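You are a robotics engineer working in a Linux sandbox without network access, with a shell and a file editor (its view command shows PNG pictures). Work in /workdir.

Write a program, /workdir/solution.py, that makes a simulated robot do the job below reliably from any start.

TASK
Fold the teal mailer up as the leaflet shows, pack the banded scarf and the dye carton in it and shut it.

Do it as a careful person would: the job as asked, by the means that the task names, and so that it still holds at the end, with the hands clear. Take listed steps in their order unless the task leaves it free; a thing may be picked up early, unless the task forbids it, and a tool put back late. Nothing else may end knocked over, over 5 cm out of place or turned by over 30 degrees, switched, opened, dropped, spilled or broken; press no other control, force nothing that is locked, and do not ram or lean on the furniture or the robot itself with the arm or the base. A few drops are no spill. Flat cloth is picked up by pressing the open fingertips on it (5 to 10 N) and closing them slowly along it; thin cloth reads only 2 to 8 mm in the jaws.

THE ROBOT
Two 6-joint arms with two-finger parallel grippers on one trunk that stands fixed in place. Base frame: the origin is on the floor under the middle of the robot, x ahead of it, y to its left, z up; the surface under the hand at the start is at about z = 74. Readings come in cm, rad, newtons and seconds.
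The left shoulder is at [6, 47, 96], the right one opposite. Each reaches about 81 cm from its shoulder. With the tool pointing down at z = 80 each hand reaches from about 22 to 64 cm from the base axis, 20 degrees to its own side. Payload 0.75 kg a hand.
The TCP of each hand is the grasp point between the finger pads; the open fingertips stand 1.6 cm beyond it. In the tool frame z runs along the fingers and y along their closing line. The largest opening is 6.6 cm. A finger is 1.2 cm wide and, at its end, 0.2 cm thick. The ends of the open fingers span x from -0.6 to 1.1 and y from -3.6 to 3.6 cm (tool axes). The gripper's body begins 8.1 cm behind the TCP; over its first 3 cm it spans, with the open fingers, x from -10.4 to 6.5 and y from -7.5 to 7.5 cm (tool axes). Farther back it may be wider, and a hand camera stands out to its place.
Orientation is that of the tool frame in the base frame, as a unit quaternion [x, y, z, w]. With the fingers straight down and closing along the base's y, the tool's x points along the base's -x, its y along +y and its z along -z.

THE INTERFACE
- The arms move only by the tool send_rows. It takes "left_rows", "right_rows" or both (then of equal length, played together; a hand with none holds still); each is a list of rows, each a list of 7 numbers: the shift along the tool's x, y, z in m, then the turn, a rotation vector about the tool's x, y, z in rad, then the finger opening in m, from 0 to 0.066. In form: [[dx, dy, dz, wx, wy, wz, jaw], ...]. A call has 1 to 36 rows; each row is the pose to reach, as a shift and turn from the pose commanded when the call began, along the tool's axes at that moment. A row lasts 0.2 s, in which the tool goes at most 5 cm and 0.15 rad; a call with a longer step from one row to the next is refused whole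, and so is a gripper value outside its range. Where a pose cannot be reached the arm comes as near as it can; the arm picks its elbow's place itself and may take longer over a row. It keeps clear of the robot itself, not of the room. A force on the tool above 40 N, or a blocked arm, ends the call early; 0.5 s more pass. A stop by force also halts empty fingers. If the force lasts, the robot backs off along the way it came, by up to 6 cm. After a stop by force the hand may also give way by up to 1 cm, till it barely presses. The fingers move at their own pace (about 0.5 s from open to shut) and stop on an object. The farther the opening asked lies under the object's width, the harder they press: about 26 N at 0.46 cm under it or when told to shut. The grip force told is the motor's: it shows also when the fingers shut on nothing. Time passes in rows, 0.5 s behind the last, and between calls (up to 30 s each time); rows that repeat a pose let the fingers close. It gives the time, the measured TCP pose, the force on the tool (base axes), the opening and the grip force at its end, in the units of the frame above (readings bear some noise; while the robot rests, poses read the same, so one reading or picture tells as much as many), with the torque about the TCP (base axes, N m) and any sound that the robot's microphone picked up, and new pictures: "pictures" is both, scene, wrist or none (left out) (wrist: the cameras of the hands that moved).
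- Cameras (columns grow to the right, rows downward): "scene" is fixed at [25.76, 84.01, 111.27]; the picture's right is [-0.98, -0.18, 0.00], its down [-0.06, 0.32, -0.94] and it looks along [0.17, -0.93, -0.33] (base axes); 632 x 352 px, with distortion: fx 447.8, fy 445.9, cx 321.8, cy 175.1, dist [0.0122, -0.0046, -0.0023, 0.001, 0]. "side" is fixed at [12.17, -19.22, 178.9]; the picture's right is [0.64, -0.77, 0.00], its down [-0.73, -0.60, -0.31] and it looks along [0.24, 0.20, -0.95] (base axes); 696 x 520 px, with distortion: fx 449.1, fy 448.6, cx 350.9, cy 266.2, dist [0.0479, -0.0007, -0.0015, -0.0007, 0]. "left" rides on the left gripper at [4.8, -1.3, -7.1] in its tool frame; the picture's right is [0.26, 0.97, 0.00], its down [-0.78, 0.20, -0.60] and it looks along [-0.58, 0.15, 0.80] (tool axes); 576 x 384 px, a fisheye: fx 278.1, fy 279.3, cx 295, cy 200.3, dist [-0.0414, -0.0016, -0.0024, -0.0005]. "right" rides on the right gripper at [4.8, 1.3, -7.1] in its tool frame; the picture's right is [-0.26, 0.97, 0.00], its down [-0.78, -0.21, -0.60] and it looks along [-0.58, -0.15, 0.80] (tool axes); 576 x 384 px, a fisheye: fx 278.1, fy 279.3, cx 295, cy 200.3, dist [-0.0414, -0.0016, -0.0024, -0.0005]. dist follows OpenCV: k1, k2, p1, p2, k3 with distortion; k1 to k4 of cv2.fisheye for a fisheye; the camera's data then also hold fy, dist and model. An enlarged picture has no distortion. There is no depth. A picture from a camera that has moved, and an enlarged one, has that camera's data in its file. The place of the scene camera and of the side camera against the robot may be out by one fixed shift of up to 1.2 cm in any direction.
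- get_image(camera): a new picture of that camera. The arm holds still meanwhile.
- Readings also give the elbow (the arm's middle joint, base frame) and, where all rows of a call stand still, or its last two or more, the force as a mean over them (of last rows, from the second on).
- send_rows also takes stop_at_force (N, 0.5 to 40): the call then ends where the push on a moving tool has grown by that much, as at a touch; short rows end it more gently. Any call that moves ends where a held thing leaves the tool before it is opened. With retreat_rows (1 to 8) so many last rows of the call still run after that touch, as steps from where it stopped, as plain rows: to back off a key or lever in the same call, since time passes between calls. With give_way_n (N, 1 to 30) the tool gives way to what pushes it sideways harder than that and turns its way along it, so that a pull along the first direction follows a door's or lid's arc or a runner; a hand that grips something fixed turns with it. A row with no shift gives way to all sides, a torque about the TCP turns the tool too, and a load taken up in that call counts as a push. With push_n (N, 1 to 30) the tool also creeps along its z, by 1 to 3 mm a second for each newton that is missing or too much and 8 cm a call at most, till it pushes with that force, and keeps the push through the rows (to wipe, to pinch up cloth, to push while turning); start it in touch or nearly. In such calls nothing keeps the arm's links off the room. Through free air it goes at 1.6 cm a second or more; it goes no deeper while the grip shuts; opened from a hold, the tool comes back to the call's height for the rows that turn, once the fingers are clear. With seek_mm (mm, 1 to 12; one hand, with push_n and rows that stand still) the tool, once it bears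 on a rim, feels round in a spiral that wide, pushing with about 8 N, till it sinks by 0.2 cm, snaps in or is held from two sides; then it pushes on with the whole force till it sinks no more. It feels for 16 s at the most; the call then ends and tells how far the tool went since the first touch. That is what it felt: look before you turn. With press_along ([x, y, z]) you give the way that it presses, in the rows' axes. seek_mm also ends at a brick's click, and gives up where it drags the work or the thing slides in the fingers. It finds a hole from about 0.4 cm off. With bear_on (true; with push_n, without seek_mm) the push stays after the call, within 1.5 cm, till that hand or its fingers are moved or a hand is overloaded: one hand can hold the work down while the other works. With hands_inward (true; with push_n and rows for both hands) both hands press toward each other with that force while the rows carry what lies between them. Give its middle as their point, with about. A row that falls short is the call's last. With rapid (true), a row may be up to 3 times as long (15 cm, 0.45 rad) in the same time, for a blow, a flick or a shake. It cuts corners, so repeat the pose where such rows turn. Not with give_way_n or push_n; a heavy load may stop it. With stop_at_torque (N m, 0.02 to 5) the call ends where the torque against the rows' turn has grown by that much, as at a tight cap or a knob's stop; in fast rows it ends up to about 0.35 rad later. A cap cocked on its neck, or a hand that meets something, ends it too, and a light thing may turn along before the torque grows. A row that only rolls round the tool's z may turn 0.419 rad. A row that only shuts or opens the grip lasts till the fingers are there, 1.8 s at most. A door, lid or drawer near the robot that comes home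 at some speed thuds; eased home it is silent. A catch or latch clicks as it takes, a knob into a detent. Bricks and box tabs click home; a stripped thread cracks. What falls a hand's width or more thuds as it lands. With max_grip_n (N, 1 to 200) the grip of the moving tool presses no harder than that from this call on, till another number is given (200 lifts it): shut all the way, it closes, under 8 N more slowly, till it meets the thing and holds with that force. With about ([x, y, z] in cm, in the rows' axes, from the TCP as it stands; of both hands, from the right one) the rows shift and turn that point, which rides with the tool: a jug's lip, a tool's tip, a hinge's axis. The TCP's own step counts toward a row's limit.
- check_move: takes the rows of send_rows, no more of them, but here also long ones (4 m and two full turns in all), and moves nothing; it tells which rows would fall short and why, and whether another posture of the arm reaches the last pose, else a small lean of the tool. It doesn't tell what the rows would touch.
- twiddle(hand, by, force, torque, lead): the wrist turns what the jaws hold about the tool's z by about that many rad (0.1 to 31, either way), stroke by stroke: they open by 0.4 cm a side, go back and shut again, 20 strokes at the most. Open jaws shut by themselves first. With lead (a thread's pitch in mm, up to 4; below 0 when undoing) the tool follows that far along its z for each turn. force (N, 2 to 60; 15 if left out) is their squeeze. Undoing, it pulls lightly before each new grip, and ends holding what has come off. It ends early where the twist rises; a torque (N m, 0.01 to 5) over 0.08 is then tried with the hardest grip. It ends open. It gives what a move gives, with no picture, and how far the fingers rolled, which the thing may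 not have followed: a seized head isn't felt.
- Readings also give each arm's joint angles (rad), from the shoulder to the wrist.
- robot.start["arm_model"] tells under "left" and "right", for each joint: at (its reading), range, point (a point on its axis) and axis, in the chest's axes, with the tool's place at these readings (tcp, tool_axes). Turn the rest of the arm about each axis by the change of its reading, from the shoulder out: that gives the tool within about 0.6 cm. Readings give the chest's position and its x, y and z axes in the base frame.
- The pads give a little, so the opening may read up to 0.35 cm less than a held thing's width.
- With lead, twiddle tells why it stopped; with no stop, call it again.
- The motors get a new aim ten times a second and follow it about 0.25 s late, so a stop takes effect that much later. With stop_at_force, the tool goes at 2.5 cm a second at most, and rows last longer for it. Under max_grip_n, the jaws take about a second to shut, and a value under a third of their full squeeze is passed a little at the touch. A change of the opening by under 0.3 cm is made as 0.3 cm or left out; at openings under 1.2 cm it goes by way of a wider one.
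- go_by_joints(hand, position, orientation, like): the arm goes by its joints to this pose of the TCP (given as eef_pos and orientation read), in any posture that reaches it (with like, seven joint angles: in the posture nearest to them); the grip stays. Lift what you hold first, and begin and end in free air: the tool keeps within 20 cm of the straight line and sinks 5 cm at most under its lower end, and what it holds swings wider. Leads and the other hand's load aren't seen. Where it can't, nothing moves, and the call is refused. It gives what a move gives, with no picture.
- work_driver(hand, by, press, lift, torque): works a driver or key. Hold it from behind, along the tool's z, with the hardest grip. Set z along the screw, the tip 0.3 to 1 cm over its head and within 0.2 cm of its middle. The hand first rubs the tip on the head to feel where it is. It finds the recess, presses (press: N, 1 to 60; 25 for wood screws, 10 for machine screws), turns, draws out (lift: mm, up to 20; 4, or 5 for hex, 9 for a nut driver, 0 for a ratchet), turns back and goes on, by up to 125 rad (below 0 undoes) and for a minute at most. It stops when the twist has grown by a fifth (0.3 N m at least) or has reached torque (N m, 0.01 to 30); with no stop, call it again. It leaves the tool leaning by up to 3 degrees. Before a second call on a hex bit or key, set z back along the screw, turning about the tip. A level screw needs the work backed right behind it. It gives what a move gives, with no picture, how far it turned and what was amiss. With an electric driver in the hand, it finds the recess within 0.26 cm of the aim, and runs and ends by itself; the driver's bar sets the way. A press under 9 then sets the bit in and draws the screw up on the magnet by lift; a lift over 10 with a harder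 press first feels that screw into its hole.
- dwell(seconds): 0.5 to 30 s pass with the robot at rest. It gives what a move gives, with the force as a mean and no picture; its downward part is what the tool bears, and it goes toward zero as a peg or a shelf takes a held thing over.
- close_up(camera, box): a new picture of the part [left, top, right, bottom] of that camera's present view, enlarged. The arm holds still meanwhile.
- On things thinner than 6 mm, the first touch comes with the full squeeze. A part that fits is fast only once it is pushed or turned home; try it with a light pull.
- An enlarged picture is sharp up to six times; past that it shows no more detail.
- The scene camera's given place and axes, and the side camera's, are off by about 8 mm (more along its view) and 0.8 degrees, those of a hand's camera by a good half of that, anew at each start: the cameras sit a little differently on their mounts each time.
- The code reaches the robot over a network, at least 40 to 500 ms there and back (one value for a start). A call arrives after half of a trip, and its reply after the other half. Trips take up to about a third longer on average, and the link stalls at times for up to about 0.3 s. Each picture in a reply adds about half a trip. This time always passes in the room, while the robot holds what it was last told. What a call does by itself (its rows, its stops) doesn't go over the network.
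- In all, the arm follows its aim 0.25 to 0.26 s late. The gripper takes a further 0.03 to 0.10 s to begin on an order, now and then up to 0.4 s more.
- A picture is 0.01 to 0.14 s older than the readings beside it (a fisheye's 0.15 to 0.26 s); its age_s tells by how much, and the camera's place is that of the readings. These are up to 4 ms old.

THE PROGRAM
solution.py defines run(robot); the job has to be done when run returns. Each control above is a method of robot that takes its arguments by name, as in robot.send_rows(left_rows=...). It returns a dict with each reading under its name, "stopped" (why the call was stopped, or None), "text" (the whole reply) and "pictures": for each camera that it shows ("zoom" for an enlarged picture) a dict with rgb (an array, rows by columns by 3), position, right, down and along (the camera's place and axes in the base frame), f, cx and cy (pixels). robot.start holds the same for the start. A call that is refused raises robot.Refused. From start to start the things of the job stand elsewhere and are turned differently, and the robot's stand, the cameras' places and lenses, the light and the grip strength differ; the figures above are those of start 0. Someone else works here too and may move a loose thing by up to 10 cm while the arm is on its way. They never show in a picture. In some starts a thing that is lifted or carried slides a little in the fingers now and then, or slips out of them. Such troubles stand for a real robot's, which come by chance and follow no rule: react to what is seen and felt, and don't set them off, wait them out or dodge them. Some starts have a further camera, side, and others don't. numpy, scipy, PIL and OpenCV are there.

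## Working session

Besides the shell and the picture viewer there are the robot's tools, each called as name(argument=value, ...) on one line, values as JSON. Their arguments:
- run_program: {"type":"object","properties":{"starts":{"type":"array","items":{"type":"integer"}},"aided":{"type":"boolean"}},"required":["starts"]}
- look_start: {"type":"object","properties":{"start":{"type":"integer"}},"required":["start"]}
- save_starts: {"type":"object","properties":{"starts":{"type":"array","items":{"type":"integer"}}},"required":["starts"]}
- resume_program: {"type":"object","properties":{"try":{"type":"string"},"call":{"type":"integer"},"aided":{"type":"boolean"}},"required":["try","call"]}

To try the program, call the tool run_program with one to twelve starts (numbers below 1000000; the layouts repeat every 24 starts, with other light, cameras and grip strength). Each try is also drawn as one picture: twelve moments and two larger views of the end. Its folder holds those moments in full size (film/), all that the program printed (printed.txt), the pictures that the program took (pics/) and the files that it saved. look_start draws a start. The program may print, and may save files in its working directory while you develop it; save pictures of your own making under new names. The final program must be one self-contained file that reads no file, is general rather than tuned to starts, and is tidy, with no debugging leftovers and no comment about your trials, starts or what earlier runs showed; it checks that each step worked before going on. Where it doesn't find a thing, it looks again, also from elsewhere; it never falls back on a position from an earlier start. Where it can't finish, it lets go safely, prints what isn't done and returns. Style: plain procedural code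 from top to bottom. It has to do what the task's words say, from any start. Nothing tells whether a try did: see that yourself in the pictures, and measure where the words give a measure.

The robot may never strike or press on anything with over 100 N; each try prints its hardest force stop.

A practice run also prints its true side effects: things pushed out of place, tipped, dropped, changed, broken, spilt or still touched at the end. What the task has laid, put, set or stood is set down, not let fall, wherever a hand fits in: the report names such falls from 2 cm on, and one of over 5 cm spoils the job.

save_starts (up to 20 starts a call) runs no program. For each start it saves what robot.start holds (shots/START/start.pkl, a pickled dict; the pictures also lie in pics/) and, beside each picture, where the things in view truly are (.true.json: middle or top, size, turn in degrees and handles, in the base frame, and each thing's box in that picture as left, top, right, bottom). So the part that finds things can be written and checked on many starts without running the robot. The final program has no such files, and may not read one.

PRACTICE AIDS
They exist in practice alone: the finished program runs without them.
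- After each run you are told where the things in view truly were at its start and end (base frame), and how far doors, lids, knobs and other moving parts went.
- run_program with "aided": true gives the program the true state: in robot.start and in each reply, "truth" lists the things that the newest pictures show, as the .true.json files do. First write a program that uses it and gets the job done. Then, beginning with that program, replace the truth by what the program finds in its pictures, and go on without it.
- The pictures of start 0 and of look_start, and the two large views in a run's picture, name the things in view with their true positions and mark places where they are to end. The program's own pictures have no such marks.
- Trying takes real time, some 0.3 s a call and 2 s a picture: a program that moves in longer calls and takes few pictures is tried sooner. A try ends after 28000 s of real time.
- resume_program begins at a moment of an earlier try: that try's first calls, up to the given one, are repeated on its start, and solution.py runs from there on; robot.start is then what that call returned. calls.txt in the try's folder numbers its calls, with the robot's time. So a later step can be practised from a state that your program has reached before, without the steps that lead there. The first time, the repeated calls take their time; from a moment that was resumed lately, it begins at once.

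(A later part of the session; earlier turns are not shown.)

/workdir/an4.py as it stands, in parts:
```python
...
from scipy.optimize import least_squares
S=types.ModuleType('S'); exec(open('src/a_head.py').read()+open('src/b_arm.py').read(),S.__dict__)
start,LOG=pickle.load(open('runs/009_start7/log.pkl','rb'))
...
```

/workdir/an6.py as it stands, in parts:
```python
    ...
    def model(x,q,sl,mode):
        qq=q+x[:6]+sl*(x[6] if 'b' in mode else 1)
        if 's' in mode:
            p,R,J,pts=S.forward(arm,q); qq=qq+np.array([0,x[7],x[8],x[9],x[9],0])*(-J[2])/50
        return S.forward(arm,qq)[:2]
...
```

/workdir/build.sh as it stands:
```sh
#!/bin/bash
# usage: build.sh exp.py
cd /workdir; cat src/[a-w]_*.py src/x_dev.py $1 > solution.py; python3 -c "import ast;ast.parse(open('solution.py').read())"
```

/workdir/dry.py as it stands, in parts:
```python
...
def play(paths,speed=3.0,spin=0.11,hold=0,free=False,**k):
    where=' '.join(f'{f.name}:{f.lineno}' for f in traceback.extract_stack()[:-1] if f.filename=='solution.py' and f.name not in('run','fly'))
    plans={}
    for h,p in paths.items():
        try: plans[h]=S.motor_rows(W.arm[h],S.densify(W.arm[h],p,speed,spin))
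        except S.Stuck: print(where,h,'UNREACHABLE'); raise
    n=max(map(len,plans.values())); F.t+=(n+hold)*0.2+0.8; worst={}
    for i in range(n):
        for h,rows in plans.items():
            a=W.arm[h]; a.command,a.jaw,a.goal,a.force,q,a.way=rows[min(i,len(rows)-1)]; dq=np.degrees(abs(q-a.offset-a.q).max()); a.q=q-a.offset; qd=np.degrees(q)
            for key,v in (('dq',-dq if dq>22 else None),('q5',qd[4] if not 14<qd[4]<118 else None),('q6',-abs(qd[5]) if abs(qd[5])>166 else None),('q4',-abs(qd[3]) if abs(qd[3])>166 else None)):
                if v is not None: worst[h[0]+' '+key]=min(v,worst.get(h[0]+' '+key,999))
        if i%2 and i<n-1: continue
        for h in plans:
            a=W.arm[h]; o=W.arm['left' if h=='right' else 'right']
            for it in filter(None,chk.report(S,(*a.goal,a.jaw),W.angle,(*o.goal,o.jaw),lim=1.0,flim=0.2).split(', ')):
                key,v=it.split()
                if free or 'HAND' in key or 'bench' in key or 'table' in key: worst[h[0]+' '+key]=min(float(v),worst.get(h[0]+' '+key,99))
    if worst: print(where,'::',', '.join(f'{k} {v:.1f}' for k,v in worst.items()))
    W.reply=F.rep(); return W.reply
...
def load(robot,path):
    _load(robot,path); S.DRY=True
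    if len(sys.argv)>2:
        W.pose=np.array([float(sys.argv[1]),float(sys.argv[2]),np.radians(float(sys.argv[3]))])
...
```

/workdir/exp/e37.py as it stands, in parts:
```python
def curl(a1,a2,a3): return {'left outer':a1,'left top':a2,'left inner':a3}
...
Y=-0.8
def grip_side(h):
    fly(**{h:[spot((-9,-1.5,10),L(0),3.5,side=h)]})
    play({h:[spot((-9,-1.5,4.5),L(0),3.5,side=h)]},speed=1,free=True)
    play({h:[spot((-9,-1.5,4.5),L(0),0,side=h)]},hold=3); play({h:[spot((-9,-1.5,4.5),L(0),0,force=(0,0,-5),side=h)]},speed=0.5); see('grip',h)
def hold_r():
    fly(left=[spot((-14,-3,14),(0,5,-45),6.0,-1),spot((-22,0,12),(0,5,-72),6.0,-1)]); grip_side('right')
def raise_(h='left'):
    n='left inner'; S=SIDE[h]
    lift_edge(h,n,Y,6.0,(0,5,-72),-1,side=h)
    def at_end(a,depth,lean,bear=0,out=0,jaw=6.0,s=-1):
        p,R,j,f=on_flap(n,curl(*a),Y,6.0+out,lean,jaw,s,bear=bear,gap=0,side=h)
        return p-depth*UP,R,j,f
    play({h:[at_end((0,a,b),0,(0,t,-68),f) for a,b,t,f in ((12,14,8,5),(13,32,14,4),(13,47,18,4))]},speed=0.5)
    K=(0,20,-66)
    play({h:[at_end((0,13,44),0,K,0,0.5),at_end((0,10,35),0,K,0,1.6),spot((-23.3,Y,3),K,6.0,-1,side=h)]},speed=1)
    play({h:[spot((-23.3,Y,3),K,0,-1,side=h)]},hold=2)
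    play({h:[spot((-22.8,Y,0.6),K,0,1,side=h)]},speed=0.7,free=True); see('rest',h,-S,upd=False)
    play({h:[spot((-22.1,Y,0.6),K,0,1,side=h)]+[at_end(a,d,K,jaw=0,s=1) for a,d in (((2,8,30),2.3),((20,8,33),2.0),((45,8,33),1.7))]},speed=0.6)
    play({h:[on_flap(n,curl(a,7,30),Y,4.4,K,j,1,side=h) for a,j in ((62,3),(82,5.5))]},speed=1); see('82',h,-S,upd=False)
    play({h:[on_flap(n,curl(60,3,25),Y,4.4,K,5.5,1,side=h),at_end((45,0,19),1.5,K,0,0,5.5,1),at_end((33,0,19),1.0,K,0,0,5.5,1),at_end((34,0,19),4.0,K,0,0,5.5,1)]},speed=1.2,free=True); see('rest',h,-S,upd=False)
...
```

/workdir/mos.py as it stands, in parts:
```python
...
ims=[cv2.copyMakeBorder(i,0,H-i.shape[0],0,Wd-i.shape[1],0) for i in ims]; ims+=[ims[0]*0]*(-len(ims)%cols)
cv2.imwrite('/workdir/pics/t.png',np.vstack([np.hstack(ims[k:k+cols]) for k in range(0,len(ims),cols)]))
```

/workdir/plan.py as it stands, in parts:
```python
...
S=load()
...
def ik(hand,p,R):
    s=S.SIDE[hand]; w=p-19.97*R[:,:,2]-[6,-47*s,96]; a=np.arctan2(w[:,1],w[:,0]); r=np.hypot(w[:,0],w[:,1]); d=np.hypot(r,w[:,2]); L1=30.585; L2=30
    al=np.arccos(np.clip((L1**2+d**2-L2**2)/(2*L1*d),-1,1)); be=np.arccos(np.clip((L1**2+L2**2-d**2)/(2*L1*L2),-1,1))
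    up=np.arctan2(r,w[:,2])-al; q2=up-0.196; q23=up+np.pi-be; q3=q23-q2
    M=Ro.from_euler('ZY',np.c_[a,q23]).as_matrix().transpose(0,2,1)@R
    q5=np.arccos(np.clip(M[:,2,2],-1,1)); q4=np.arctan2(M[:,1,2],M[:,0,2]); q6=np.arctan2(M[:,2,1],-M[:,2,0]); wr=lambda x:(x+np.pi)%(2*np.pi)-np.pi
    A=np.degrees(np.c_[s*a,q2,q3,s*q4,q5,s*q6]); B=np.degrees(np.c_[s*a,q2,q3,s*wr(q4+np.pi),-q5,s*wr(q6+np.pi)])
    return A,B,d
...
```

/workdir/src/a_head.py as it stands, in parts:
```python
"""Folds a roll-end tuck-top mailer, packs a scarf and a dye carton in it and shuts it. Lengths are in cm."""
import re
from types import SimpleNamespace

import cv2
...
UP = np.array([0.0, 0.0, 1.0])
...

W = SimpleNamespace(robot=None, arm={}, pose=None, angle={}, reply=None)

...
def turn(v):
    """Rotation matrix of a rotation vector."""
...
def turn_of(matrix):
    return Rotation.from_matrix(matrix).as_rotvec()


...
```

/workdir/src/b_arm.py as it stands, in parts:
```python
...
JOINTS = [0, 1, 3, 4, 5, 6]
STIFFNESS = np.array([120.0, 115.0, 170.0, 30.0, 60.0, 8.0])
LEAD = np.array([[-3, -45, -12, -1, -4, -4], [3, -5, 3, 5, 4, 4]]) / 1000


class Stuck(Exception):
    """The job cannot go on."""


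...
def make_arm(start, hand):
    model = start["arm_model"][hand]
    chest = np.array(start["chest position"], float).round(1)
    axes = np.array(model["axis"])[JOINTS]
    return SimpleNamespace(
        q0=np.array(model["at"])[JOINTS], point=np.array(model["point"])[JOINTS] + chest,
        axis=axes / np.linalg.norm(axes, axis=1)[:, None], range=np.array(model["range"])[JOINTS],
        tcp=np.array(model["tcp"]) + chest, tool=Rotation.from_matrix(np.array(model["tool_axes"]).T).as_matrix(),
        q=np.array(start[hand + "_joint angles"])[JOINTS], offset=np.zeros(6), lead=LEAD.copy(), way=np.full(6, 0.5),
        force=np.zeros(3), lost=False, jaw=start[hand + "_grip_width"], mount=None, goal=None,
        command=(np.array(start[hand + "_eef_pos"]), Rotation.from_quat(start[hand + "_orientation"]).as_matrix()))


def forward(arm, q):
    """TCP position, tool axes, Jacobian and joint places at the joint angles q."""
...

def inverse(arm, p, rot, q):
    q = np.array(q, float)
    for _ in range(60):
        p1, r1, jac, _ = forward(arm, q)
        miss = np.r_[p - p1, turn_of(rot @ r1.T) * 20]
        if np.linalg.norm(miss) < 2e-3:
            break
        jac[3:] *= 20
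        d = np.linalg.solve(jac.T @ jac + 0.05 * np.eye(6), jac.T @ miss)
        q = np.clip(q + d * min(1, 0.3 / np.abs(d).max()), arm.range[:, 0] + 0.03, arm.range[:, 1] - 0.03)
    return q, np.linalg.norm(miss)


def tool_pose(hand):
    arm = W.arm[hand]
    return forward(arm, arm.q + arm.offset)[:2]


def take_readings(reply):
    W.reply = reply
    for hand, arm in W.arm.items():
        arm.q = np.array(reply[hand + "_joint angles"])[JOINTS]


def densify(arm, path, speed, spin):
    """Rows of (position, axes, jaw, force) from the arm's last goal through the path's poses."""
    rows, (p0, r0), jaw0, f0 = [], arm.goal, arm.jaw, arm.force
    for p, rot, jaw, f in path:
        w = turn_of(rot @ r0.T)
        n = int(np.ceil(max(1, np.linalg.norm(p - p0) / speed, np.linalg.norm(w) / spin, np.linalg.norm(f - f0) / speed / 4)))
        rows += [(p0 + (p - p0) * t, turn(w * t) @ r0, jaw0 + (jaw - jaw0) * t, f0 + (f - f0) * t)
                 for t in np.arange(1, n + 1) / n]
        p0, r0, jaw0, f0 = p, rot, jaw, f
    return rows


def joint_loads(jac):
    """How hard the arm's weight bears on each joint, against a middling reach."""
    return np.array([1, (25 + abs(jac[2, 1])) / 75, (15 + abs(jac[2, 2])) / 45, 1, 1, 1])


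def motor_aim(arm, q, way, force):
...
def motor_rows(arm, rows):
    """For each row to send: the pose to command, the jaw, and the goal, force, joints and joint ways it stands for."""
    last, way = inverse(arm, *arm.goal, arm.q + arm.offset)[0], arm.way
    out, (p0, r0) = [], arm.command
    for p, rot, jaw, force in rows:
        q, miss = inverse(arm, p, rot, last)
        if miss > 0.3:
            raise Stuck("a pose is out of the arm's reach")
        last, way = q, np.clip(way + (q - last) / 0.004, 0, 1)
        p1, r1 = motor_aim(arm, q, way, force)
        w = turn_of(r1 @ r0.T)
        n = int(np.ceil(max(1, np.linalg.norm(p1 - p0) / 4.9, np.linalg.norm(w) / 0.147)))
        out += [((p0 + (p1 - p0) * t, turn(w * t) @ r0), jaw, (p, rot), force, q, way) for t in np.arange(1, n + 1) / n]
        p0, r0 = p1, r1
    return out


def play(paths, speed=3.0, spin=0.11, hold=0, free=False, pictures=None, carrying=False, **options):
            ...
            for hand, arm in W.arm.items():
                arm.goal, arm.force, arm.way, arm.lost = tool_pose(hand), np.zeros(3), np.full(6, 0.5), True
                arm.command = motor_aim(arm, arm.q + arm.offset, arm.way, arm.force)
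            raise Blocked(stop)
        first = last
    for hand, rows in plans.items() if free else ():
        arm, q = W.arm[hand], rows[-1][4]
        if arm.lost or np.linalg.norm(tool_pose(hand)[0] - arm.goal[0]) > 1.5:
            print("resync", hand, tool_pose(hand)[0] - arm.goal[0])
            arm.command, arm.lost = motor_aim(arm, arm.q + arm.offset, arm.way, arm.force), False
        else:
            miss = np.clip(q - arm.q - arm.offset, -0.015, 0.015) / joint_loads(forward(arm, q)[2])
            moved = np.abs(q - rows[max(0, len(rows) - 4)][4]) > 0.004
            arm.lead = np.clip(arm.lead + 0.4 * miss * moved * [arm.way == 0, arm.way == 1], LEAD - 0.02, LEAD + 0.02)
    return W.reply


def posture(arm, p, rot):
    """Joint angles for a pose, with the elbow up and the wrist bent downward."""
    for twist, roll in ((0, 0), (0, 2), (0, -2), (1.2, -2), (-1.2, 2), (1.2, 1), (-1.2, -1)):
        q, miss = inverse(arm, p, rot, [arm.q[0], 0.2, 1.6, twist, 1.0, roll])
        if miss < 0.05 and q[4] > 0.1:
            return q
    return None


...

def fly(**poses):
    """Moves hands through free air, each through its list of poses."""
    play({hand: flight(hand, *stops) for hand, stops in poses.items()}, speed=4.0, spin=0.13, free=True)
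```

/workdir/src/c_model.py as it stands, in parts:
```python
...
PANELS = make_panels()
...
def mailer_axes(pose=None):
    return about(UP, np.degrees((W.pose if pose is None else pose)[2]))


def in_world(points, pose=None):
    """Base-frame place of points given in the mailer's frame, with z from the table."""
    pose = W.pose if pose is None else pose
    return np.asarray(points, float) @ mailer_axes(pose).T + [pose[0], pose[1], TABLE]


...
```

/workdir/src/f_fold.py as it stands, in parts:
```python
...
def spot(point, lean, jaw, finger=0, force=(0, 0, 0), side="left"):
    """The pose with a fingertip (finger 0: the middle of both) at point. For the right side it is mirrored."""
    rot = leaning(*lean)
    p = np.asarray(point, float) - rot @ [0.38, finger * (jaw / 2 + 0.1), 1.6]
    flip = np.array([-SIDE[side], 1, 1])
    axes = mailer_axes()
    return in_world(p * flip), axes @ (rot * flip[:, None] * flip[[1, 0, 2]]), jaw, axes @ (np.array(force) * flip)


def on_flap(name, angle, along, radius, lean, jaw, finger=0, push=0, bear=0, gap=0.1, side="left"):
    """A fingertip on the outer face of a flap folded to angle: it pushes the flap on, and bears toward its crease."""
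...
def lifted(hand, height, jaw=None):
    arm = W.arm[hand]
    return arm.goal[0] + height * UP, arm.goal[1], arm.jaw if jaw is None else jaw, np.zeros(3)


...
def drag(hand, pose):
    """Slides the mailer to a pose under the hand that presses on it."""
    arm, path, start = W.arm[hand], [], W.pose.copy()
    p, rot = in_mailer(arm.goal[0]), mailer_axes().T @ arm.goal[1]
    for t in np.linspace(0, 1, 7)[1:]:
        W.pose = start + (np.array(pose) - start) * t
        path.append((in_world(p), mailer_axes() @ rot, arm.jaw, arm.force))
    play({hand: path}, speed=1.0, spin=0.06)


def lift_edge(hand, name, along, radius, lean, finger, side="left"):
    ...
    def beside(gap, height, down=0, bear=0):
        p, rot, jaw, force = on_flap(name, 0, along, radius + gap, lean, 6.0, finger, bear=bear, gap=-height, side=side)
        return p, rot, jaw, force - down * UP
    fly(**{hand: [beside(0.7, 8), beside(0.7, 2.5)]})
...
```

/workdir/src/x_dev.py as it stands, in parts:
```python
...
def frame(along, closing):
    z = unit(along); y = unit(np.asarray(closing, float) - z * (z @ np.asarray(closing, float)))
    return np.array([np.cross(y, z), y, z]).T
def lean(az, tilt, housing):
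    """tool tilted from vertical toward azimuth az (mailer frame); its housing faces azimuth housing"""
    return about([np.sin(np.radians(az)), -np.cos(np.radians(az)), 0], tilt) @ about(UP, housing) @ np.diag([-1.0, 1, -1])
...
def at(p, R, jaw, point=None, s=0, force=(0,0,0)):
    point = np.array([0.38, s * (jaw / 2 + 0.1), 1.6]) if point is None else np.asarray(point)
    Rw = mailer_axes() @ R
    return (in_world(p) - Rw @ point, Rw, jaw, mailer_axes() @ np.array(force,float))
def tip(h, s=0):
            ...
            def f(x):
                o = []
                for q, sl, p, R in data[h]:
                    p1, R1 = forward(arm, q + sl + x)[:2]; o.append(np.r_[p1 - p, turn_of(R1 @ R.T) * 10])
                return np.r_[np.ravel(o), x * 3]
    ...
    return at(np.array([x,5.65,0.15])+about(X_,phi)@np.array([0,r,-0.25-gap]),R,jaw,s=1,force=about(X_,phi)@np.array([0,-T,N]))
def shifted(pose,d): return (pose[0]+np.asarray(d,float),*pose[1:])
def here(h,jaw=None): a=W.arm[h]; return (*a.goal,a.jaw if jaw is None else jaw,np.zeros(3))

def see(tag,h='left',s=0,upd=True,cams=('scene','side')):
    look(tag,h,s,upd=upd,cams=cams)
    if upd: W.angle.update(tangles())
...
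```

```bash
cd /workdir && cat > q6.py <<'EOF'
from plan import *
for hand in ('left','right'):
  for y0 in (4,10,16,22):
    for X,t in ((-22.5,5),(-22.5,20),(-15,20),(-9,18),(-9,0)):
        o=''
        for ho in (-90,-75,-60,-45,-105):
            yy=y0 if hand=='left' else -y0
            pose=np.array([36,yy,np.radians(-90)]); R=S.mailer_axes(pose)@S.lean(0,t,ho)[None]; A,B,d=ik('left',S.in_world([X,-0.8,3],pose)-R@[0.38,0,1.6],R)
            o+=f' {ho}:{A[0,3:].round().astype(int)}'
        print(hand,y0,X,t,o,'d',d.round())
EOF
python3 q6.py
```

```text
left 4 -22.5 5  -90:[   7   35 -153] -75:[   7   36 -138] -60:[   7   36 -123] -45:[   7   36 -108] -105:[   7   35 -168] d [34.]
left 4 -22.5 20  -90:[ 38  30 171] -75:[  38   30 -173] -60:[  38   30 -158] -45:[  38   30 -143] -105:[ 39  30 156] d [32.]
left 4 -15 20  -90:[  34   30 -173] -75:[  34   30 -158] -60:[  34   30 -143] -45:[  34   30 -128] -105:[ 34  30 171] d [35.]
left 4 -9 18  -90:[  25   32 -156] -75:[  25   32 -141] -60:[  25   33 -126] -45:[  24   33 -111] -105:[  25   32 -172] d [40.]
left 4 -9 0  -90:[   0   50 -130] -75:[   0   50 -115] -60:[   0   50 -100] -45:[  0  51 -85] -105:[   0   50 -145] d [45.]
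left 10 -22.5 5  -90:[   8   33 -163] -75:[   8   33 -148] -60:[   8   33 -133] -45:[   8   33 -118] -105:[   8   33 -178] d [32.]
left 10 -22.5 20  -90:[ 39  32 160] -75:[ 39  32 176] -60:[  39   32 -169] -45:[  39   32 -154] -105:[ 39  32 145] d [30.]
left 10 -15 20  -90:[ 38  30 174] -75:[  38   30 -170] -60:[  38   30 -155] -45:[  38   30 -140] -105:[ 38  30 159] d [32.]
left 10 -9 18  -90:[  29   30 -168] -75:[  29   30 -153] -60:[  29   31 -138] -45:[  29   31 -122] -105:[ 30  30 177] d [36.]
left 10 -9 0  -90:[   0   45 -136] -75:[   0   45 -121] -60:[   0   45 -106] -45:[  0  45 -91] -105:[   0   45 -151] d [40.]
left 16 -22.5 5  -90:[   9   32 -175] -75:[   9   32 -160] -60:[   9   32 -144] -45:[   9   33 -129] -105:[  9  32 170] d [30.]
left 16 -22.5 20  -90:[ 37  35 151] -75:[ 37  35 166] -60:[  37   35 -179] -45:[  37   35 -163] -105:[ 37  35 136] d [29.]
left 16 -15 20  -90:[ 39  31 163] -75:[ 39  31 178] -60:[  39   31 -167] -45:[  39   31 -151] -105:[ 39  31 148] d [30.]
left 16 -9 18  -90:[ 33  30 180] -75:[  33   30 -165] -60:[  33   30 -150] -45:[  33   30 -135] -105:[ 33  30 164] d [33.]
left 16 -9 0  -90:[   0   40 -143] -75:[   0   40 -128] -60:[   0   40 -112] -45:[  0  40 -97] -105:[   0   40 -158] d [36.]
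left 22 -22.5 5  -90:[  9  33 173] -75:[   9   33 -171] -60:[   9   33 -156] -45:[   9   33 -141] -105:[  9  33 158] d [29.]
left 22 -22.5 20  -90:[ 33  39 143] -75:[ 33  39 158] -60:[ 33  39 173] -45:[  33   39 -171] -105:[ 33  39 128] d [29.]
left 22 -15 20  -90:[ 38  34 153] -75:[ 37  34 168] -60:[  37   34 -176] -45:[  37   34 -161] -105:[ 38  34 138] d [29.]
left 22 -9 18  -90:[ 35  31 168] -75:[  35   31 -177] -60:[  35   31 -162] -45:[  35   31 -146] -105:[ 35  31 153] d [30.]
left 22 -9 0  -90:[   0   37 -151] -75:[   0   37 -136] -60:[   0   37 -121] -45:[   0   37 -106] -105:[   0   37 -166] d [33.]
right 4 -22.5 5  -90:[   6   40 -142] -75:[   6   40 -126] -60:[   6   40 -111] -45:[  6  41 -96] -105:[   6   40 -157] d [39.]
right 4 -22.5 20  -90:[  34   30 -172] -75:[  34   30 -157] -60:[  34   30 -142] -45:[  33   30 -127] -105:[ 34  30 172] d [36.]
right 4 -15 20  -90:[  27   32 -157] -75:[  27   32 -142] -60:[  27   32 -127] -45:[  27   32 -112] -105:[  27   32 -172] d [41.]
right 4 -9 18  -90:[  19   38 -143] -75:[  19   38 -128] -60:[  18   38 -112] -45:[ 18  38 -97] -105:[  19   38 -158] d [46.]
right 4 -9 0  -90:[   0   60 -124] -75:[   0   60 -109] -60:[  0  60 -94] -45:[  0  60 -79] -105:[   0   60 -140] d [51.]
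right 10 -22.5 5  -90:[   5   45 -135] -75:[   5   45 -120] -60:[   5   45 -105] -45:[  5  45 -89] -105:[   5   45 -150] d [44.]
right 10 -22.5 20  -90:[  29   31 -160] -75:[  29   31 -145] -60:[  28   31 -130] -45:[  28   32 -114] -105:[  29   31 -175] d [40.]
right 10 -15 20  -90:[  22   36 -146] -75:[  22   36 -131] -60:[  22   36 -116] -45:[  22   36 -101] -105:[  22   35 -161] d [45.]
right 10 -9 18  -90:[  15   44 -134] -75:[  15   44 -119] -60:[  15   44 -104] -45:[ 15  44 -89] -105:[  15   44 -150] d [50.]
right 10 -9 0  -90:[   0   70 -121] -75:[   0   70 -106] -60:[  0  71 -91] -45:[  0  71 -76] -105:[   0   70 -136] d [56.]
right 16 -22.5 5  -90:[   4   51 -129] -75:[   4   52 -114] -60:[  4  52 -99] -45:[  4  52 -84] -105:[   4   51 -144] d [48.]
right 16 -22.5 20  -90:[  23   34 -149] -75:[  23   35 -134] -60:[  23   35 -119] -45:[  23   35 -103] -105:[  23   34 -164] d [44.]
right 16 -15 20  -90:[  17   41 -137] -75:[  17   41 -122] -60:[  17   42 -107] -45:[ 17  42 -92] -105:[  18   41 -152] d [50.]
right 16 -9 18  -90:[  12   53 -127] -75:[  12   53 -112] -60:[ 12  53 -97] -45:[ 12  53 -82] -105:[  12   52 -142] d [55.]
right 16 -9 0  -90:[   0   92 -118] -75:[   0   92 -103] -60:[  0  92 -88] -45:[  0  92 -73] -105:[   0   92 -133] d [61.]
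right 22 -22.5 5  -90:[   3   60 -124] -75:[   3   60 -109] -60:[  3  60 -94] -45:[  3  60 -79] -105:[   3   59 -139] d [53.]
right 22 -22.5 20  -90:[  19   40 -139] -75:[  18   40 -124] -60:[  18   40 -109] -45:[ 18  40 -94] -105:[  19   39 -154] d [49.]
right 22 -15 20  -90:[  14   49 -129] -75:[  14   50 -114] -60:[ 14  50 -99] -45:[ 14  50 -84] -105:[  14   49 -144] d [55.]
right 22 -9 18  -90:[   9   76 -119] -75:[   9   76 -104] -60:[  9  76 -89] -45:[  9  76 -74] -105:[   9   74 -135] d [61.]
right 22 -9 0  -90:[   0   92 -116] -75:[   0   92 -101] -60:[  0  92 -86] -45:[  0  92 -71] -105:[   0   92 -131] d [67.]
```

```bash
cd /workdir && cat st0.py | head -30; python3 - <<'EOF'
import pickle
T=pickle.load(open('truth0.pkl','rb')); print(type(T),len(T)); t=T[0]; print(type(t)); print({k:(v if not isinstance(v,dict) else list(v)) for k,v in t.items()} if isinstance(t,dict) else t)
EOF
```

```text
from chk import *
import json
S=load()
B=[]
for i in range(24):
    T={}
    for f in glob.glob(f'shots/{i}/pics/*.true.json'):
        d=json.load(open(f)); d=d if isinstance(d,list) else d.get('things',d)
        for t in d: T[t['name']]=t
    B.append(T)
print(B[0]['goods board'], B[0]['banded scarf'], B[0]['dye carton'], [k for k in B[0] if 'mailer' not in k])
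def rect(t):
    c=np.array(t['centre'][:2]); a=np.radians(t['yaw']); s=t['size']; R=np.array([[np.cos(a),-np.sin(a)],[np.sin(a),np.cos(a)]])
    return (np.array([[-1,-1],[1,-1],[1,1],[-1,1]])*s[:2]/2@R.T+c).astype('f4')
for x0,yaw in ((34,-90),(38,-90),(34,-100),(38,-100),(34,-110),(38,-110)):
    o=[]
    for T in B:
        if 'goods board' not in T: o.append(-99); continue
        r=rect(T['goods board']); y=25
        while y>-5:
            P=S.in_world(S.FLAT_POINTS[::4],np.array([x0,y,np.radians(yaw)]))[:,:2]
            if max(cv2.pointPolygonTest(r,tuple(map(float,p)),True) for p in P)>-1.5: break
            y-=0.5
        o.append(y+.5)
    print(x0,yaw,sorted(o)[::-1])
pickle.dump(B,open('truth0.pkl','wb'))
<class 'list'> 24
<class 'dict'>
{'teal mailer': ['name', 'centre', 'size', 'yaw', 'tilt', 'foot_top_z', 'box'], 'banded scarf': ['name', 'centre', 'size', 'yaw', 'tilt', 'foot_top_z', 'box'], 'teal mailer inside': ['name', 'top', 'size', 'yaw'], 'dye carton': ['name', 'centre', 'size', 'yaw', 'tilt', 'foot_top_z', 'box'], 'goods board': ['name', 'centre', 'size', 'yaw', 'tilt', 'foot_top_z', 'box'], 'teal mailer back wall': ['name', 'centre', 'moves', 'axis', 'pivot', 'now', 'shut_open', 'box'], 'teal mailer right outer wall': ['name', 'centre', 'moves', 'axis', 'pivot', 'now', 'shut_open', 'box'], 'teal mailer right back ear': ['name', 'centre', 'handles', 'moves', 'axis', 'pivot', 'now', 'shut_open', 'box'], 'teal mailer front wall': ['name', 'centre', 'moves', 'axis', 'pivot', 'now', 'shut_open', 'box'], 'teal mailer right wall top': ['name', 'centre', 'moves', 'axis', 'pivot', 'now', 'shut_open', 'box'], 'teal mailer right front ear': ['name', 'centre', 'handles', 'moves', 'axis', 'pivot', 'now', 'shut_open', 'box'], 'teal mailer left outer wall': ['name',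 'centre', 'moves', 'axis', 'pivot', 'now', 'shut_open', 'box'], 'teal mailer left back ear': ['name', 'centre', 'handles', 'moves', 'axis', 'pivot', 'now', 'shut_open', 'box'], 'teal mailer lid': ['name', 'centre', 'moves', 'axis', 'pivot', 'now', 'shut_open', 'box'], 'teal mailer right lid wing': ['name', 'centre', 'handles', 'moves', 'axis', 'pivot', 'now', 'shut_open', 'box'], 'teal mailer right inner wall': ['name', 'centre', 'handles', 'moves', 'axis', 'pivot', 'now', 'shut_open', 'box']}
```

```bash
cd /workdir && cat > lay.py <<'EOF'
from chk import *
S=load(); T=pickle.load(open('truth0.pkl','rb'))
def rect(t,g=0):
    c=np.array(t['centre'][:2]); a=np.radians(t['yaw']); s=np.array(t['size'][:2])+2*g; R=np.array([[np.cos(a),-np.sin(a)],[np.sin(a),np.cos(a)]])
    return (np.array([[-1,-1],[1,-1],[1,1],[-1,1]])*s/2@R.T+c).astype('f4')
def mpose(t):
    m=t['teal mailer']; n=[(k,s) for k,s in (('teal mailer back wall',1),('teal mailer front wall',-1)) if k in t][0]
    d=(np.array(t[n[0]]['pivot'])-m['centre'])*n[1]; return np.array([*m['centre'][:2],np.arctan2(d[1],d[0])-np.pi/2])
if __name__=='__main__':
  ims=[]
  for i,t in enumerate(T):
    im=np.full((230,300,3),255,np.uint8); px=lambda P:np.c_[150-np.array(P)[:,1]*2.8,230-(np.array(P)[:,0]-5)*2.8].round().astype(np.int32)
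    for x in range(10,90,10): cv2.polylines(im,[px([[x,-55],[x,55]])],False,(225,225,225))
    for y in range(-50,51,10): cv2.polylines(im,[px([[5,y],[90,y]])],False,(225,225,225) if y else (150,150,150))
    p=mpose(t)
    for pn in S.PANELS.values(): cv2.polylines(im,[px(S.in_world(np.c_[pn[3],np.zeros(len(pn[3]))],p))],True,(120,120,0))
    for n,c in (('goods board',(0,0,0)),('banded scarf',(200,0,200)),('dye carton',(0,0,255))):
        if n in t: cv2.polylines(im,[px(rect(t[n]))],True,c)
    cv2.putText(im,str(i),(4,16),0,0.55,(0,0,0),2); cv2.rectangle(im,(0,0),(299,229),(0,0,0)); ims.append(im)
  cv2.imwrite('pics/t.png',np.vstack([np.hstack(ims[r*6:r*6+6]) for r in range(4)]))
  print({k for t in T for k in t if 'mailer' not in k})
EOF
python3 lay.py
```

```text
{'banded scarf', 'goods board', 'dye carton'}
```

View /workdir/pics/t.png

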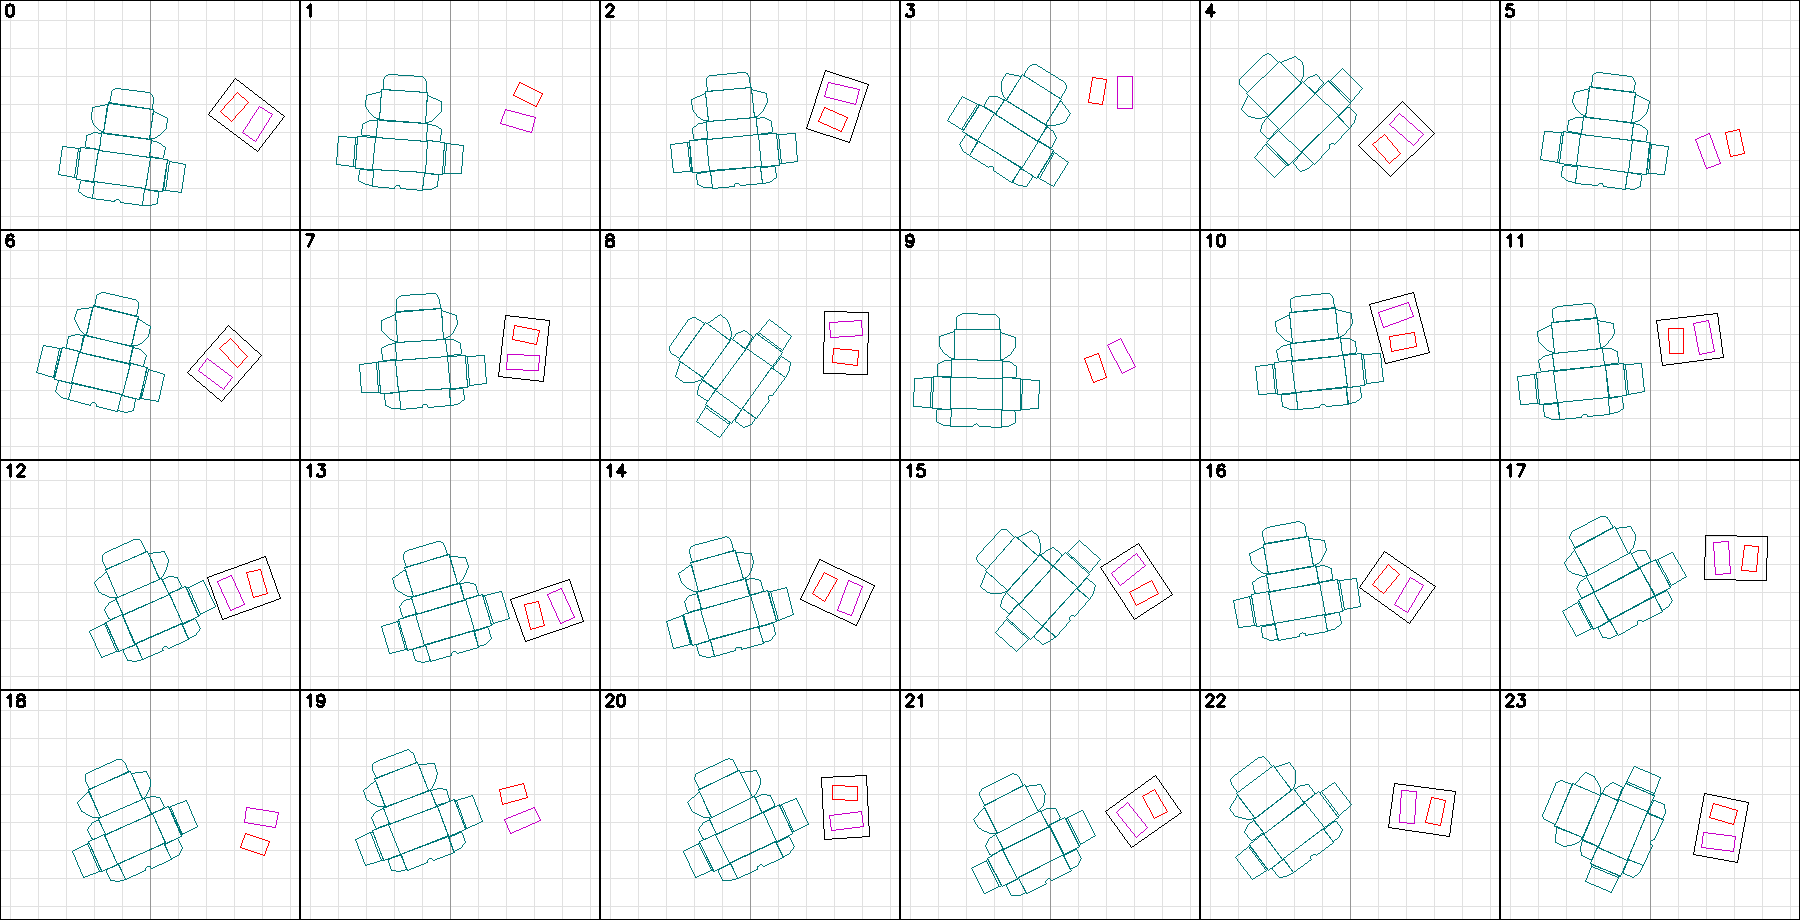

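```bash
cd /workdir && cp -r src src_v1 && python3 - <<'EOF'
s=open('src/b_arm.py').read()
a=s.index("def inverse("); b=s.index("def tool_pose(")
s=s[:a]+'''def fingertip(jaw, finger):
    """A fingertip in the tool frame. Finger 0 is the middle of both."""
    return np.array([0.38, finger * (jaw / 2 + 0.1), 1.6])


def inverse(arm, p, rot, q, tip=np.zeros(3)):
    """Joint angles that put the tip in its place; at a joint's limit the tool's turn gives way. Also both misses."""
    q, weight = np.clip(q, *LIMITS), np.array([3.0, 3.0, 1.0])[:, None] * rot.T
    for _ in range(80):
        p1, r1, jac, _ = forward(arm, q)
        miss = np.r_[p - p1 + (rot - r1) @ tip, weight @ turn_of(rot @ r1.T)]
        jac = np.vstack([jac[:3] + np.cross(jac[3:].T, r1 @ tip).T, weight @ jac[3:]])
        loose = np.ones(6, bool)
        for _ in range(3):
            part = jac * loose
            d = np.linalg.solve(part.T @ part + 0.01 * np.eye(6), part.T @ miss)
            barred = (q <= LIMITS[0]) & (d < 0) | (q >= LIMITS[1]) & (d > 0)
            if not barred.any():
                break
            loose &= ~barred
        if np.abs(d).max() < 5e-5:
            break
        q = np.clip(q + d * min(1, 0.25 / np.abs(d).max()), *LIMITS)
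    return q, np.linalg.norm(miss[:3]), np.degrees(np.linalg.norm(turn_of(rot @ r1.T)))


'''+s[b:]
s=s.replace('''LEAD = np''','''LIMITS = np.radians([[-170, -100, 16, -150, 12, -171], [170, 67, 172, 150, 122, 130]])
LEAD = np''')
a=s.index("def densify("); b=s.index("def joint_loads(")
s=s[:a]+'''def densify(arm, path, speed, spin):
    """Poses one row apart, from the arm's last goal through the path. The working fingertip goes straight."""
    rows, last = [], Pose(*arm.goal, arm.jaw, arm.force)
    for pose in path:
        start, end = (k.p + k.rot @ fingertip(k.jaw, pose.finger) for k in (last, pose))
        w, extra = turn_of(pose.rot @ last.rot.T), pose.force - last.force
        n = int(np.ceil(max(1, np.linalg.norm([pose.p - last.p, end - start, extra / 4], axis=1).max() / speed,
                            np.linalg.norm(w) / spin)))
        for t in np.arange(1, n + 1) / n:
            rot, jaw = turn(w * t) @ last.rot, last.jaw + (pose.jaw - last.jaw) * t
            rows.append(Pose(start + (end - start) * t - rot @ fingertip(jaw, pose.finger), rot, jaw,
                             last.force + extra * t, pose.finger))
        last = pose
    return rows


'''+s[b:]
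s=s.replace('''    for p, rot, jaw, force in rows:
        q, miss = inverse(arm, p, rot, last)
        if miss > 0.3:
            raise Stuck("a pose is out of the arm's reach")
''','''    for p, rot, jaw, force, finger in rows:
        q, miss, twist = inverse(arm, p, rot, last, fingertip(jaw, finger))
        if miss > 0.3 or twist > 45:
            raise Stuck("a pose is out of the arm's reach")
        p, rot = forward(arm, q)[:2]
''')
a=s.index("def posture("); b=s.index("def fly(")
s=s[:a]+'''def posture(arm, pose):
    """Joint angles for a pose, with the elbow up and the wrist bent downward, and the misses of place and turn."""
    found = []
    for twist, roll in ((0, 0), (0, -2), (1.2, -2), (-1.2, 1), (1.2, 1), (-1.2, -1)):
        found.append(inverse(arm, pose.p, pose.rot, [arm.q[0], 0.2, 1.6, twist, 1.0, roll], fingertip(pose.jaw, pose.finger)))
        if found[-1][1] < 0.05 and found[-1][2] < 0.5:
            break
    return min(found, key=lambda f: 100 * f[1] + f[2])


def flight(hand, *poses):
    """A path through the poses on which the fingertips go straight and the wrist's joints turn evenly."""
    arm, path = W.arm[hand], []
    p0, jaw0 = arm.goal[0], arm.jaw
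    q = q0 = inverse(arm, *arm.goal, arm.q + arm.offset)[0]
    for pose in poses:
        q1, miss, twist = posture(arm, pose)
        if miss > 0.3 or twist > 45:
            raise Stuck("a pose is out of the arm's reach")
        p1, r1 = forward(arm, q1)[:2]
        steps = int(np.abs(q1 - q0)[3:].max() / 0.3) + 1
        for t in np.arange(1, steps) / steps:
            q = np.r_[q[:3], (q0 + (q1 - q0) * t)[3:]]
            for _ in range(8):
                p, rot, jac, _ = forward(arm, q)
                q[:3] += np.linalg.solve(jac[:3, :3].T @ jac[:3, :3] + 30 * np.eye(3), jac[:3, :3].T @ (p0 + (p1 - p0) * t - p))
            path.append(Pose(*forward(arm, q)[:2], jaw0 + (pose.jaw - jaw0) * t))
        path.append(Pose(p1, r1, pose.jaw))
        p0, q0, q, jaw0 = p1, q1, q1, pose.jaw
    return path


'''+s[b:]
s=s.replace('''class Stuck(''','''Pose = namedtuple("Pose", "p rot jaw force finger", defaults=(np.zeros(3), 0))


class Stuck(''',1).replace("/ 1000\n\n\nPose","/ 1000\n\nPose")
s=s.replace('''            print("resync", hand, tool_pose(hand)[0] - arm.goal[0])\n''','')
s=s.replace('''    W.reply = reply
''','''    W.reply = reply
    W.clicks += sum(line.count("click") for line in reply["text"].split("\\n") if line.startswith("heard"))
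''')
s=s.replace('''range=np.array(model["range"])[JOINTS],''','').replace("[:, None], \n","[:, None],\n")
open('src/b_arm.py','w').write(s)
s=open('src/a_head.py').read()
s=s.replace("import re\n","import re\nfrom collections import namedtuple\n").replace("reply=None)","reply=None, clicks=0)")
open('src/a_head.py','w').write(s)
s=open('src/f_fold.py').read()
s=s.replace("rot @ [0.38, finger * (jaw / 2 + 0.1), 1.6]","rot @ fingertip(jaw, finger)")
s=s.replace("    return in_world(p * flip), axes @ (rot * flip[:, None] * flip[[1, 0, 2]]), jaw, axes @ (np.array(force) * flip)","    return Pose(in_world(p * flip), axes @ (rot * flip[:, None] * flip[[1, 0, 2]]), jaw, axes @ (np.array(force) * flip),\n                finger * flip[0])")
s=s.replace("    return arm.goal[0] + height * UP, arm.goal[1], arm.jaw if jaw is None else jaw, np.zeros(3)","    return Pose(arm.goal[0] + height * UP, arm.goal[1], arm.jaw if jaw is None else jaw)\n\n\ndef shifted(pose, shift):\n    return pose._replace(p=pose.p + shift)")
s=s.replace("path.append((in_world(p), mailer_axes() @ rot, arm.jaw, arm.force))","path.append(Pose(in_world(p), mailer_axes() @ rot, arm.jaw, arm.force))")
s=s.replace('''        p, rot, jaw, force = on_flap(name, 0, along, radius + gap, lean, 6.0, finger, bear=bear, gap=-height, side=side)
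        return p, rot, jaw, force - down * UP''','''        pose = on_flap(name, 0, along, radius + gap, lean, 6.0, finger, bear=bear, gap=-height, side=side)
        return pose._replace(force=pose.force - down * UP)''')
open('src/f_fold.py','w').write(s)
s=open('src/x_dev.py').read()
s=s.replace("def shifted(pose,d): return (pose[0]+np.asarray(d,float),*pose[1:])\n","").replace("return (*a.goal,a.jaw if jaw is None else jaw,np.zeros(3))","return Pose(*a.goal,a.jaw if jaw is None else jaw)").replace("return (in_world(p) - Rw @ point, Rw, jaw,","return Pose(in_world(p) - Rw @ point, Rw, jaw,")
open('src/x_dev.py','w').write(s)
s=open('exp/e37.py').read()
s=s.replace("""        p,R,j,f=on_flap(n,curl(*a),Y,6.0+out,lean,jaw,s,bear=bear,gap=0,side=h)
        return p-depth*UP,R,j,f""","""        return shifted(on_flap(n,curl(*a),Y,6.0+out,lean,jaw,s,bear=bear,gap=0,side=h),-depth*UP)""")
s=s.replace("-72)","-85)").replace("-68)","-85)").replace("-66)","-85)").replace(",-75)",",-85)").replace(",-80)",",-85)")
open('exp/e37.py','w').write(s)
s=open('dry.py').read()
s=s.replace("""        try: plans[h]=S.motor_rows(W.arm[h],S.densify(W.arm[h],p,speed,spin))
""","""        try:
            plans[h]=S.motor_rows(W.arm[h],S.densify(W.arm[h],p,speed,spin)); g=plans[h][-1][2][1]; e=np.degrees(S.turn_of(p[-1].rot.T@g))
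            if np.linalg.norm(e)>3: print(where,h,'gives tilt %.0f twist %.0f'%(np.hypot(*e[:2]),e[2]))
""").replace("('q6',-abs(qd[5]) if abs(qd[5])>166 else None),","")
open('dry.py','w').write(s)
EOF
./build.sh exp/e37.py; time python3 dry.py
```

```text
bite 3
guarded:672 raise_:691 left gives tilt 2 twist -8
guarded:672 raise_:692 left gives tilt 4 twist -12
guarded:672 raise_:693 left gives tilt 5 twist -14
guarded:672 raise_:696 left gives tilt 3 twist -9
guarded:672 latch:710 :: l HAND 2.8
guarded:672 latch:711 :: l HAND 3.5
guarded:672 latch:712 :: l HAND 3.6
guarded:672 press:714 :: l HAND 3.4
time 76
real	0m2.709s
user	0m2.829s
sys	0m0.168s
```

```bash
cd /workdir && python3 - <<'EOF'
s=open('exp/e37.py').read()
a=s.index("def grip_side"); b=s.index("def raise_")
s=s[:a]+'''def hold_r(h='left',o='right'):
    fly(left=[spot((-14,-3,14),(0,5,-45),6.0,-1),spot((-22,0,12),(0,5,-85),6.0,-1)])
    K=(180,32,0); P=lambda x,y,z,j,f=0: spot((x,y,z),K,j,0,(0,0,-f),side=h)
    fly(**{o:[spot((16,-3,12),(180,5,-90),0),P(14,-6,13,3.5),P(6,-6,7.5,3.5)]})
    play({o:[P(3.8,-5.65,3,3.5)]},speed=1,free=True)
    play({o:[P(3.8,-5.65,3,0)]},speed=0.1,hold=3); play({o:[P(3.8,-5.65,3,0,5)]},speed=0.5); see('pinch',o)
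'''+s[b:]
open('exp/e37.py','w').write(s)
EOF
./build.sh exp/e37.py; time python3 dry.py
```

```text
guarded:672 hold_r:682 :: r f+/rt -0.0, r f+/ri -0.0, r f+/ro 0.1
bite 3
guarded:672 raise_:691 left gives tilt 2 twist -8
guarded:672 raise_:692 left gives tilt 4 twist -12
guarded:672 raise_:693 left gives tilt 5 twist -14
guarded:672 raise_:696 left gives tilt 3 twist -9
guarded:672 latch:710 :: l HAND 3.9
time 85
real	0m2.545s
user	0m2.766s
sys	0m0.112s
```

```bash
cd /workdir && sed -i 's/P(3.8,-5.65,3,/P(3.6,-5.65,4,/g; s/P(6,-6,7.5,3.5)/P(5.5,-6,8,3.5)/' exp/e37.py && ./build.sh exp/e37.py; python3 dry.py | grep -v gives
```

```text
bite 3
guarded:672 latch:710 :: l HAND 3.7
time 85
```

resume_program(try="058_start7", call=243, aided=true)

```text
start 7: the program ran to its end; ended at 466 s after 56 calls; force stops 0; side effects: order box front is still touched; picture: runs/059_start7/film.png
truly, at the start (base frame, cm): teal mailer middle [35.8, 9.8, 74.1], turned -86.0 degrees; banded scarf middle [40.0, -25.9, 75.8], turned 88.0 degrees; teal mailer inside top [36.2, 9.9, 74.3], turned -86.0 degrees; dye carton middle [49.9, -26.9, 75.8], turned 79.0 degrees; teal mailer left outer wall middle [34.9, 22.3, 74.1], turned to -0.0 degrees (shut 90.0, open 0.0); teal mailer left back ear middle [43.6, 21.9, 74.1], turned to 0.0 degrees (shut 90.0, open 0.0); teal mailer back wall middle [44.6, 10.5, 74.1], turned to -0.0 degrees (shut 90.0, open 0.0); teal mailer left wall top middle [34.6, 25.8, 74.1], turned to 0.0 degrees (shut 90.0, open 0.0); teal mailer left front ear middle [26.3, 20.6, 74.1], turned to -0.0 degrees (shut 90.0, open 0.0); teal mailer front wall middle [27.1, 9.2, 74.1], turned to 0.0 degrees (shut 90.0, open 0.0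); teal mailer left inner wall middle [34.4, 29.2, 74.1], turned to 0.0 degrees (shut 90.0, open 0.0); teal mailer left lid wing middle [52.5, 21.6, 74.1], turned to 0.0 degrees (shut 90.0, open 0.0); teal mailer lid middle [53.2, 11.1, 74.1], turned to -0.0 degrees (shut 90.0, open 0.0); goods board middle [45.0, -26.4, 74.4], turned 84.0 degrees; teal mailer right back ear middle [45.3, -1.0, 74.1], turned to 0.0 degrees (shut 90.0, open 0.0); teal mailer right outer wall middle [36.7, -2.6, 74.1], turned to -0.0 degrees (shut 90.0, open 0.0)
truly, at the end (base frame, cm): teal mailer middle [36.6, 10.1, 74.2], turned -86.0 degrees; banded scarf middle [40.0, -25.9, 75.8], turned 88.0 degrees; teal mailer inside top [36.9, 10.1, 74.3], turned -86.0 degrees; dye carton middle [49.9, -26.9, 75.8], turned 79.0 degrees; teal mailer front wall middle [30.9, 9.6, 77.3], turned to 90.2 degrees (shut 90.0, open 0.0); teal mailer right front ear middle [34.1, 0.8, 77.2], turned to 89.5 degrees (shut 90.0, open 0.0); teal mailer right inner wall middle [37.2, 1.4, 77.4], turned to 92.8 degrees (shut 90.0, open 0.0); teal mailer right wall top middle [37.2, 1.1, 80.5], turned to 86.5 degrees (shut 90.0, open 0.0); teal mailer right outer wall middle [37.3, 0.7, 77.3], turned to 89.6 degrees (shut 90.0, open 0.0); teal mailer left lid wing middle [41.7, 21.0, 86.0], turned to -0.6 degrees (shut 90.0, open 0.0); teal mailer right back ear middle [40.5, 1.3, 77.3], turned to 89.5 degrees (shut 90.0, open 0.0); teal mailer lid middle [42.5, 10.5, 86.0], turned to 0.1 degrees (shut 90.0, open 0.0); teal mailer left front ear middle [32.7, 18.8, 77.2], turned to 88.7 degrees (shut 90.0, open 0.0); teal mailer back wall middle [42.3, 10.5, 77.4], turned to 88.2 degrees (shut 90.0,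 open 0.0); teal mailer left back ear middle [39.1, 19.3, 77.3], turned to 89.4 degrees (shut 90.0, open 0.0); teal mailer tuck flap middle [42.7, 10.5, 94.3], turned to -0.0 degrees (shut 90.0, open 0.0)
truly, parts that move: teal mailer left outer wall turns from 90 (shut) to 0 (open) degrees: -0 at the start, -0 to 0.3 on the way, 0.3 at the end; teal mailer left back ear turns from 90 (shut) to 0 (open) degrees: 0 at the start, 0 to 89.5 on the way, 89.4 at the end; teal mailer back wall turns from 90 (shut) to 0 (open) degrees: -0 at the start, -0 to 88.2 on the way, 88.2 at the end; teal mailer left wall top turns from 90 (shut) to 0 (open) degrees: 0 at the start, -0.9 to 6.2 on the way, -0.3 at the end; teal mailer left front ear turns from 90 (shut) to 0 (open) degrees: -0 at the start, -0 to 92.7 on the way, 88.7 at the end; teal mailer front wall turns from 90 (shut) to 0 (open) degrees: 0 at the start, 0 to 90.6 on the way, 90.2 at the end; teal mailer left inner wall turns from 90 (shut) to 0 (open) degrees: 0 at the start, -0.4 to 6.9 on the way, -0.4 at the end; teal mailer left lid wing turns from 90 (shut) to 0 (open) degrees: 0 at the start, -0.7 to 0 on the way, -0.6 at the end
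  TEXT 6.39 times; it has an f, cx and cy of its own
[400] pinch gf 32.9 r:tip [ 3.5 -5.7  3.7] F [12. -9. 13.] g 0.19 back=88 front=90 lfe=92 rbe=90 rfe=90 ri=93 ro=90 rt=87 | M [-0.1  0. ] yaw 0  
STATE hold_r clock 399.8
bite 6.3
[418] rest gf 22.0 l:tip [-22.5  -0.8   1. ] F [-4. -6.  5.] g 0.0 back=88 front=90 lfe=92 rbe=90 rfe=90 ri=93 ro=90 rt=87 | M [0.1 0.2] yaw -1  
[426] 82 gf 0.2 l:tip [-8.2 -0.4 11.9] F [-6. -6.  1.] g 5.49 back=88 front=90 lbe=90 lfe=92 rbe=90 rfe=90 ri=93 ro=90 rt=87 | M [0.  0.2] yaw -1  
[430] rest gf 0.1 l:tip [-18.7  -0.8   5.2] F [-2.  1.  5.] g 5.49 back=88 front=90 lbe=90 lfe=92 rbe=90 rfe=90 ri=93 ro=90 rt=87 | M [0.  0.2] yaw -1  
STATE raise_ clock 430.1
[435] 90 gf 0.1 l:tip [-9.  -0.5  8.4] F [-7. -6.  3.] g 5.49 back=88 front=90 lbe=90 lfe=92 rbe=90 rfe=90 ri=93 ro=90 rt=87 | M [0.  0.2] yaw -1  
[440] 210 gf 0.0 l:tip [-8.4 -1.   5.9] F [-2. -3.  3.] g 2.91 back=88 front=90 lbe=90 lfe=92 rbe=90 rfe=90 ri=93 ro=90 rt=87 | M [0.  0.2] yaw -1  
[443] 235 gf 0.0 l:tip [-7.5 -0.5  5.8] F [-6. -5.  4.] g 1.71 back=88 front=90 lbe=90 lfe=92 rbe=90 rfe=90 ri=93 ro=90 rt=87 | M [0.  0.2] yaw -1  
STATE roll clock 443.4
[446] 233 gf 0.1 l:tip [-5.4 -0.3  3.6] F [-7. -6.  2.] g 3.75 back=88 front=90 lbe=90 lfe=92 rbe=90 rfe=90 ri=93 ro=90 rt=87 | M [0.  0.2] yaw -1  
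[450] shut gf 0.2 l:tip [-8.4 -0.4  3.1] F [ 8.  6. -5.] g 0.71 back=88 front=90 lbe=90 lfe=93 rbe=90 rfe=90 ri=93 ro=90 rt=87 | M [0.  0.2] yaw -1  
[452] down gf 0.1 l:tip [-8.8 -0.8  1.1] F [-3. -2.  5.] g 0.71 back=88 front=90 lbe=90 lfe=89 rbe=90 rfe=90 ri=93 ro=90 rt=87 | M [0.  0.2] yaw -1  
[454] open gf 0.1 l:tip [-7.6 -0.5  2.1] F [-1. -2. -7.] g 2.51 back=88 front=90 lbe=90 lfe=89 rbe=90 rfe=90 ri=93 ro=90 rt=87 | M [0.  0.2] yaw -1  
STATE latch clock 454.5
[462] press gf 25.3 l:tip [-9.5 -1.1  5.4] F [1. 2. 2.] g 0.0 back=88 front=90 lbe=90 lfe=89 rbe=90 rfe=90 ri=93 ro=90 rt=86 | M [-0.1  0.2] yaw -1  
[465] off gf 24.6 l:tip [-8.7 -0.5 13.4] F [-1. -1. -7.] g 0.0 back=88 front=90 lbe=89 lfe=89 rbe=90 rfe=90 ri=93 ro=90 rt=86 | M [-0.1  0.2] yaw -1  
STATE press clock 465.2
```

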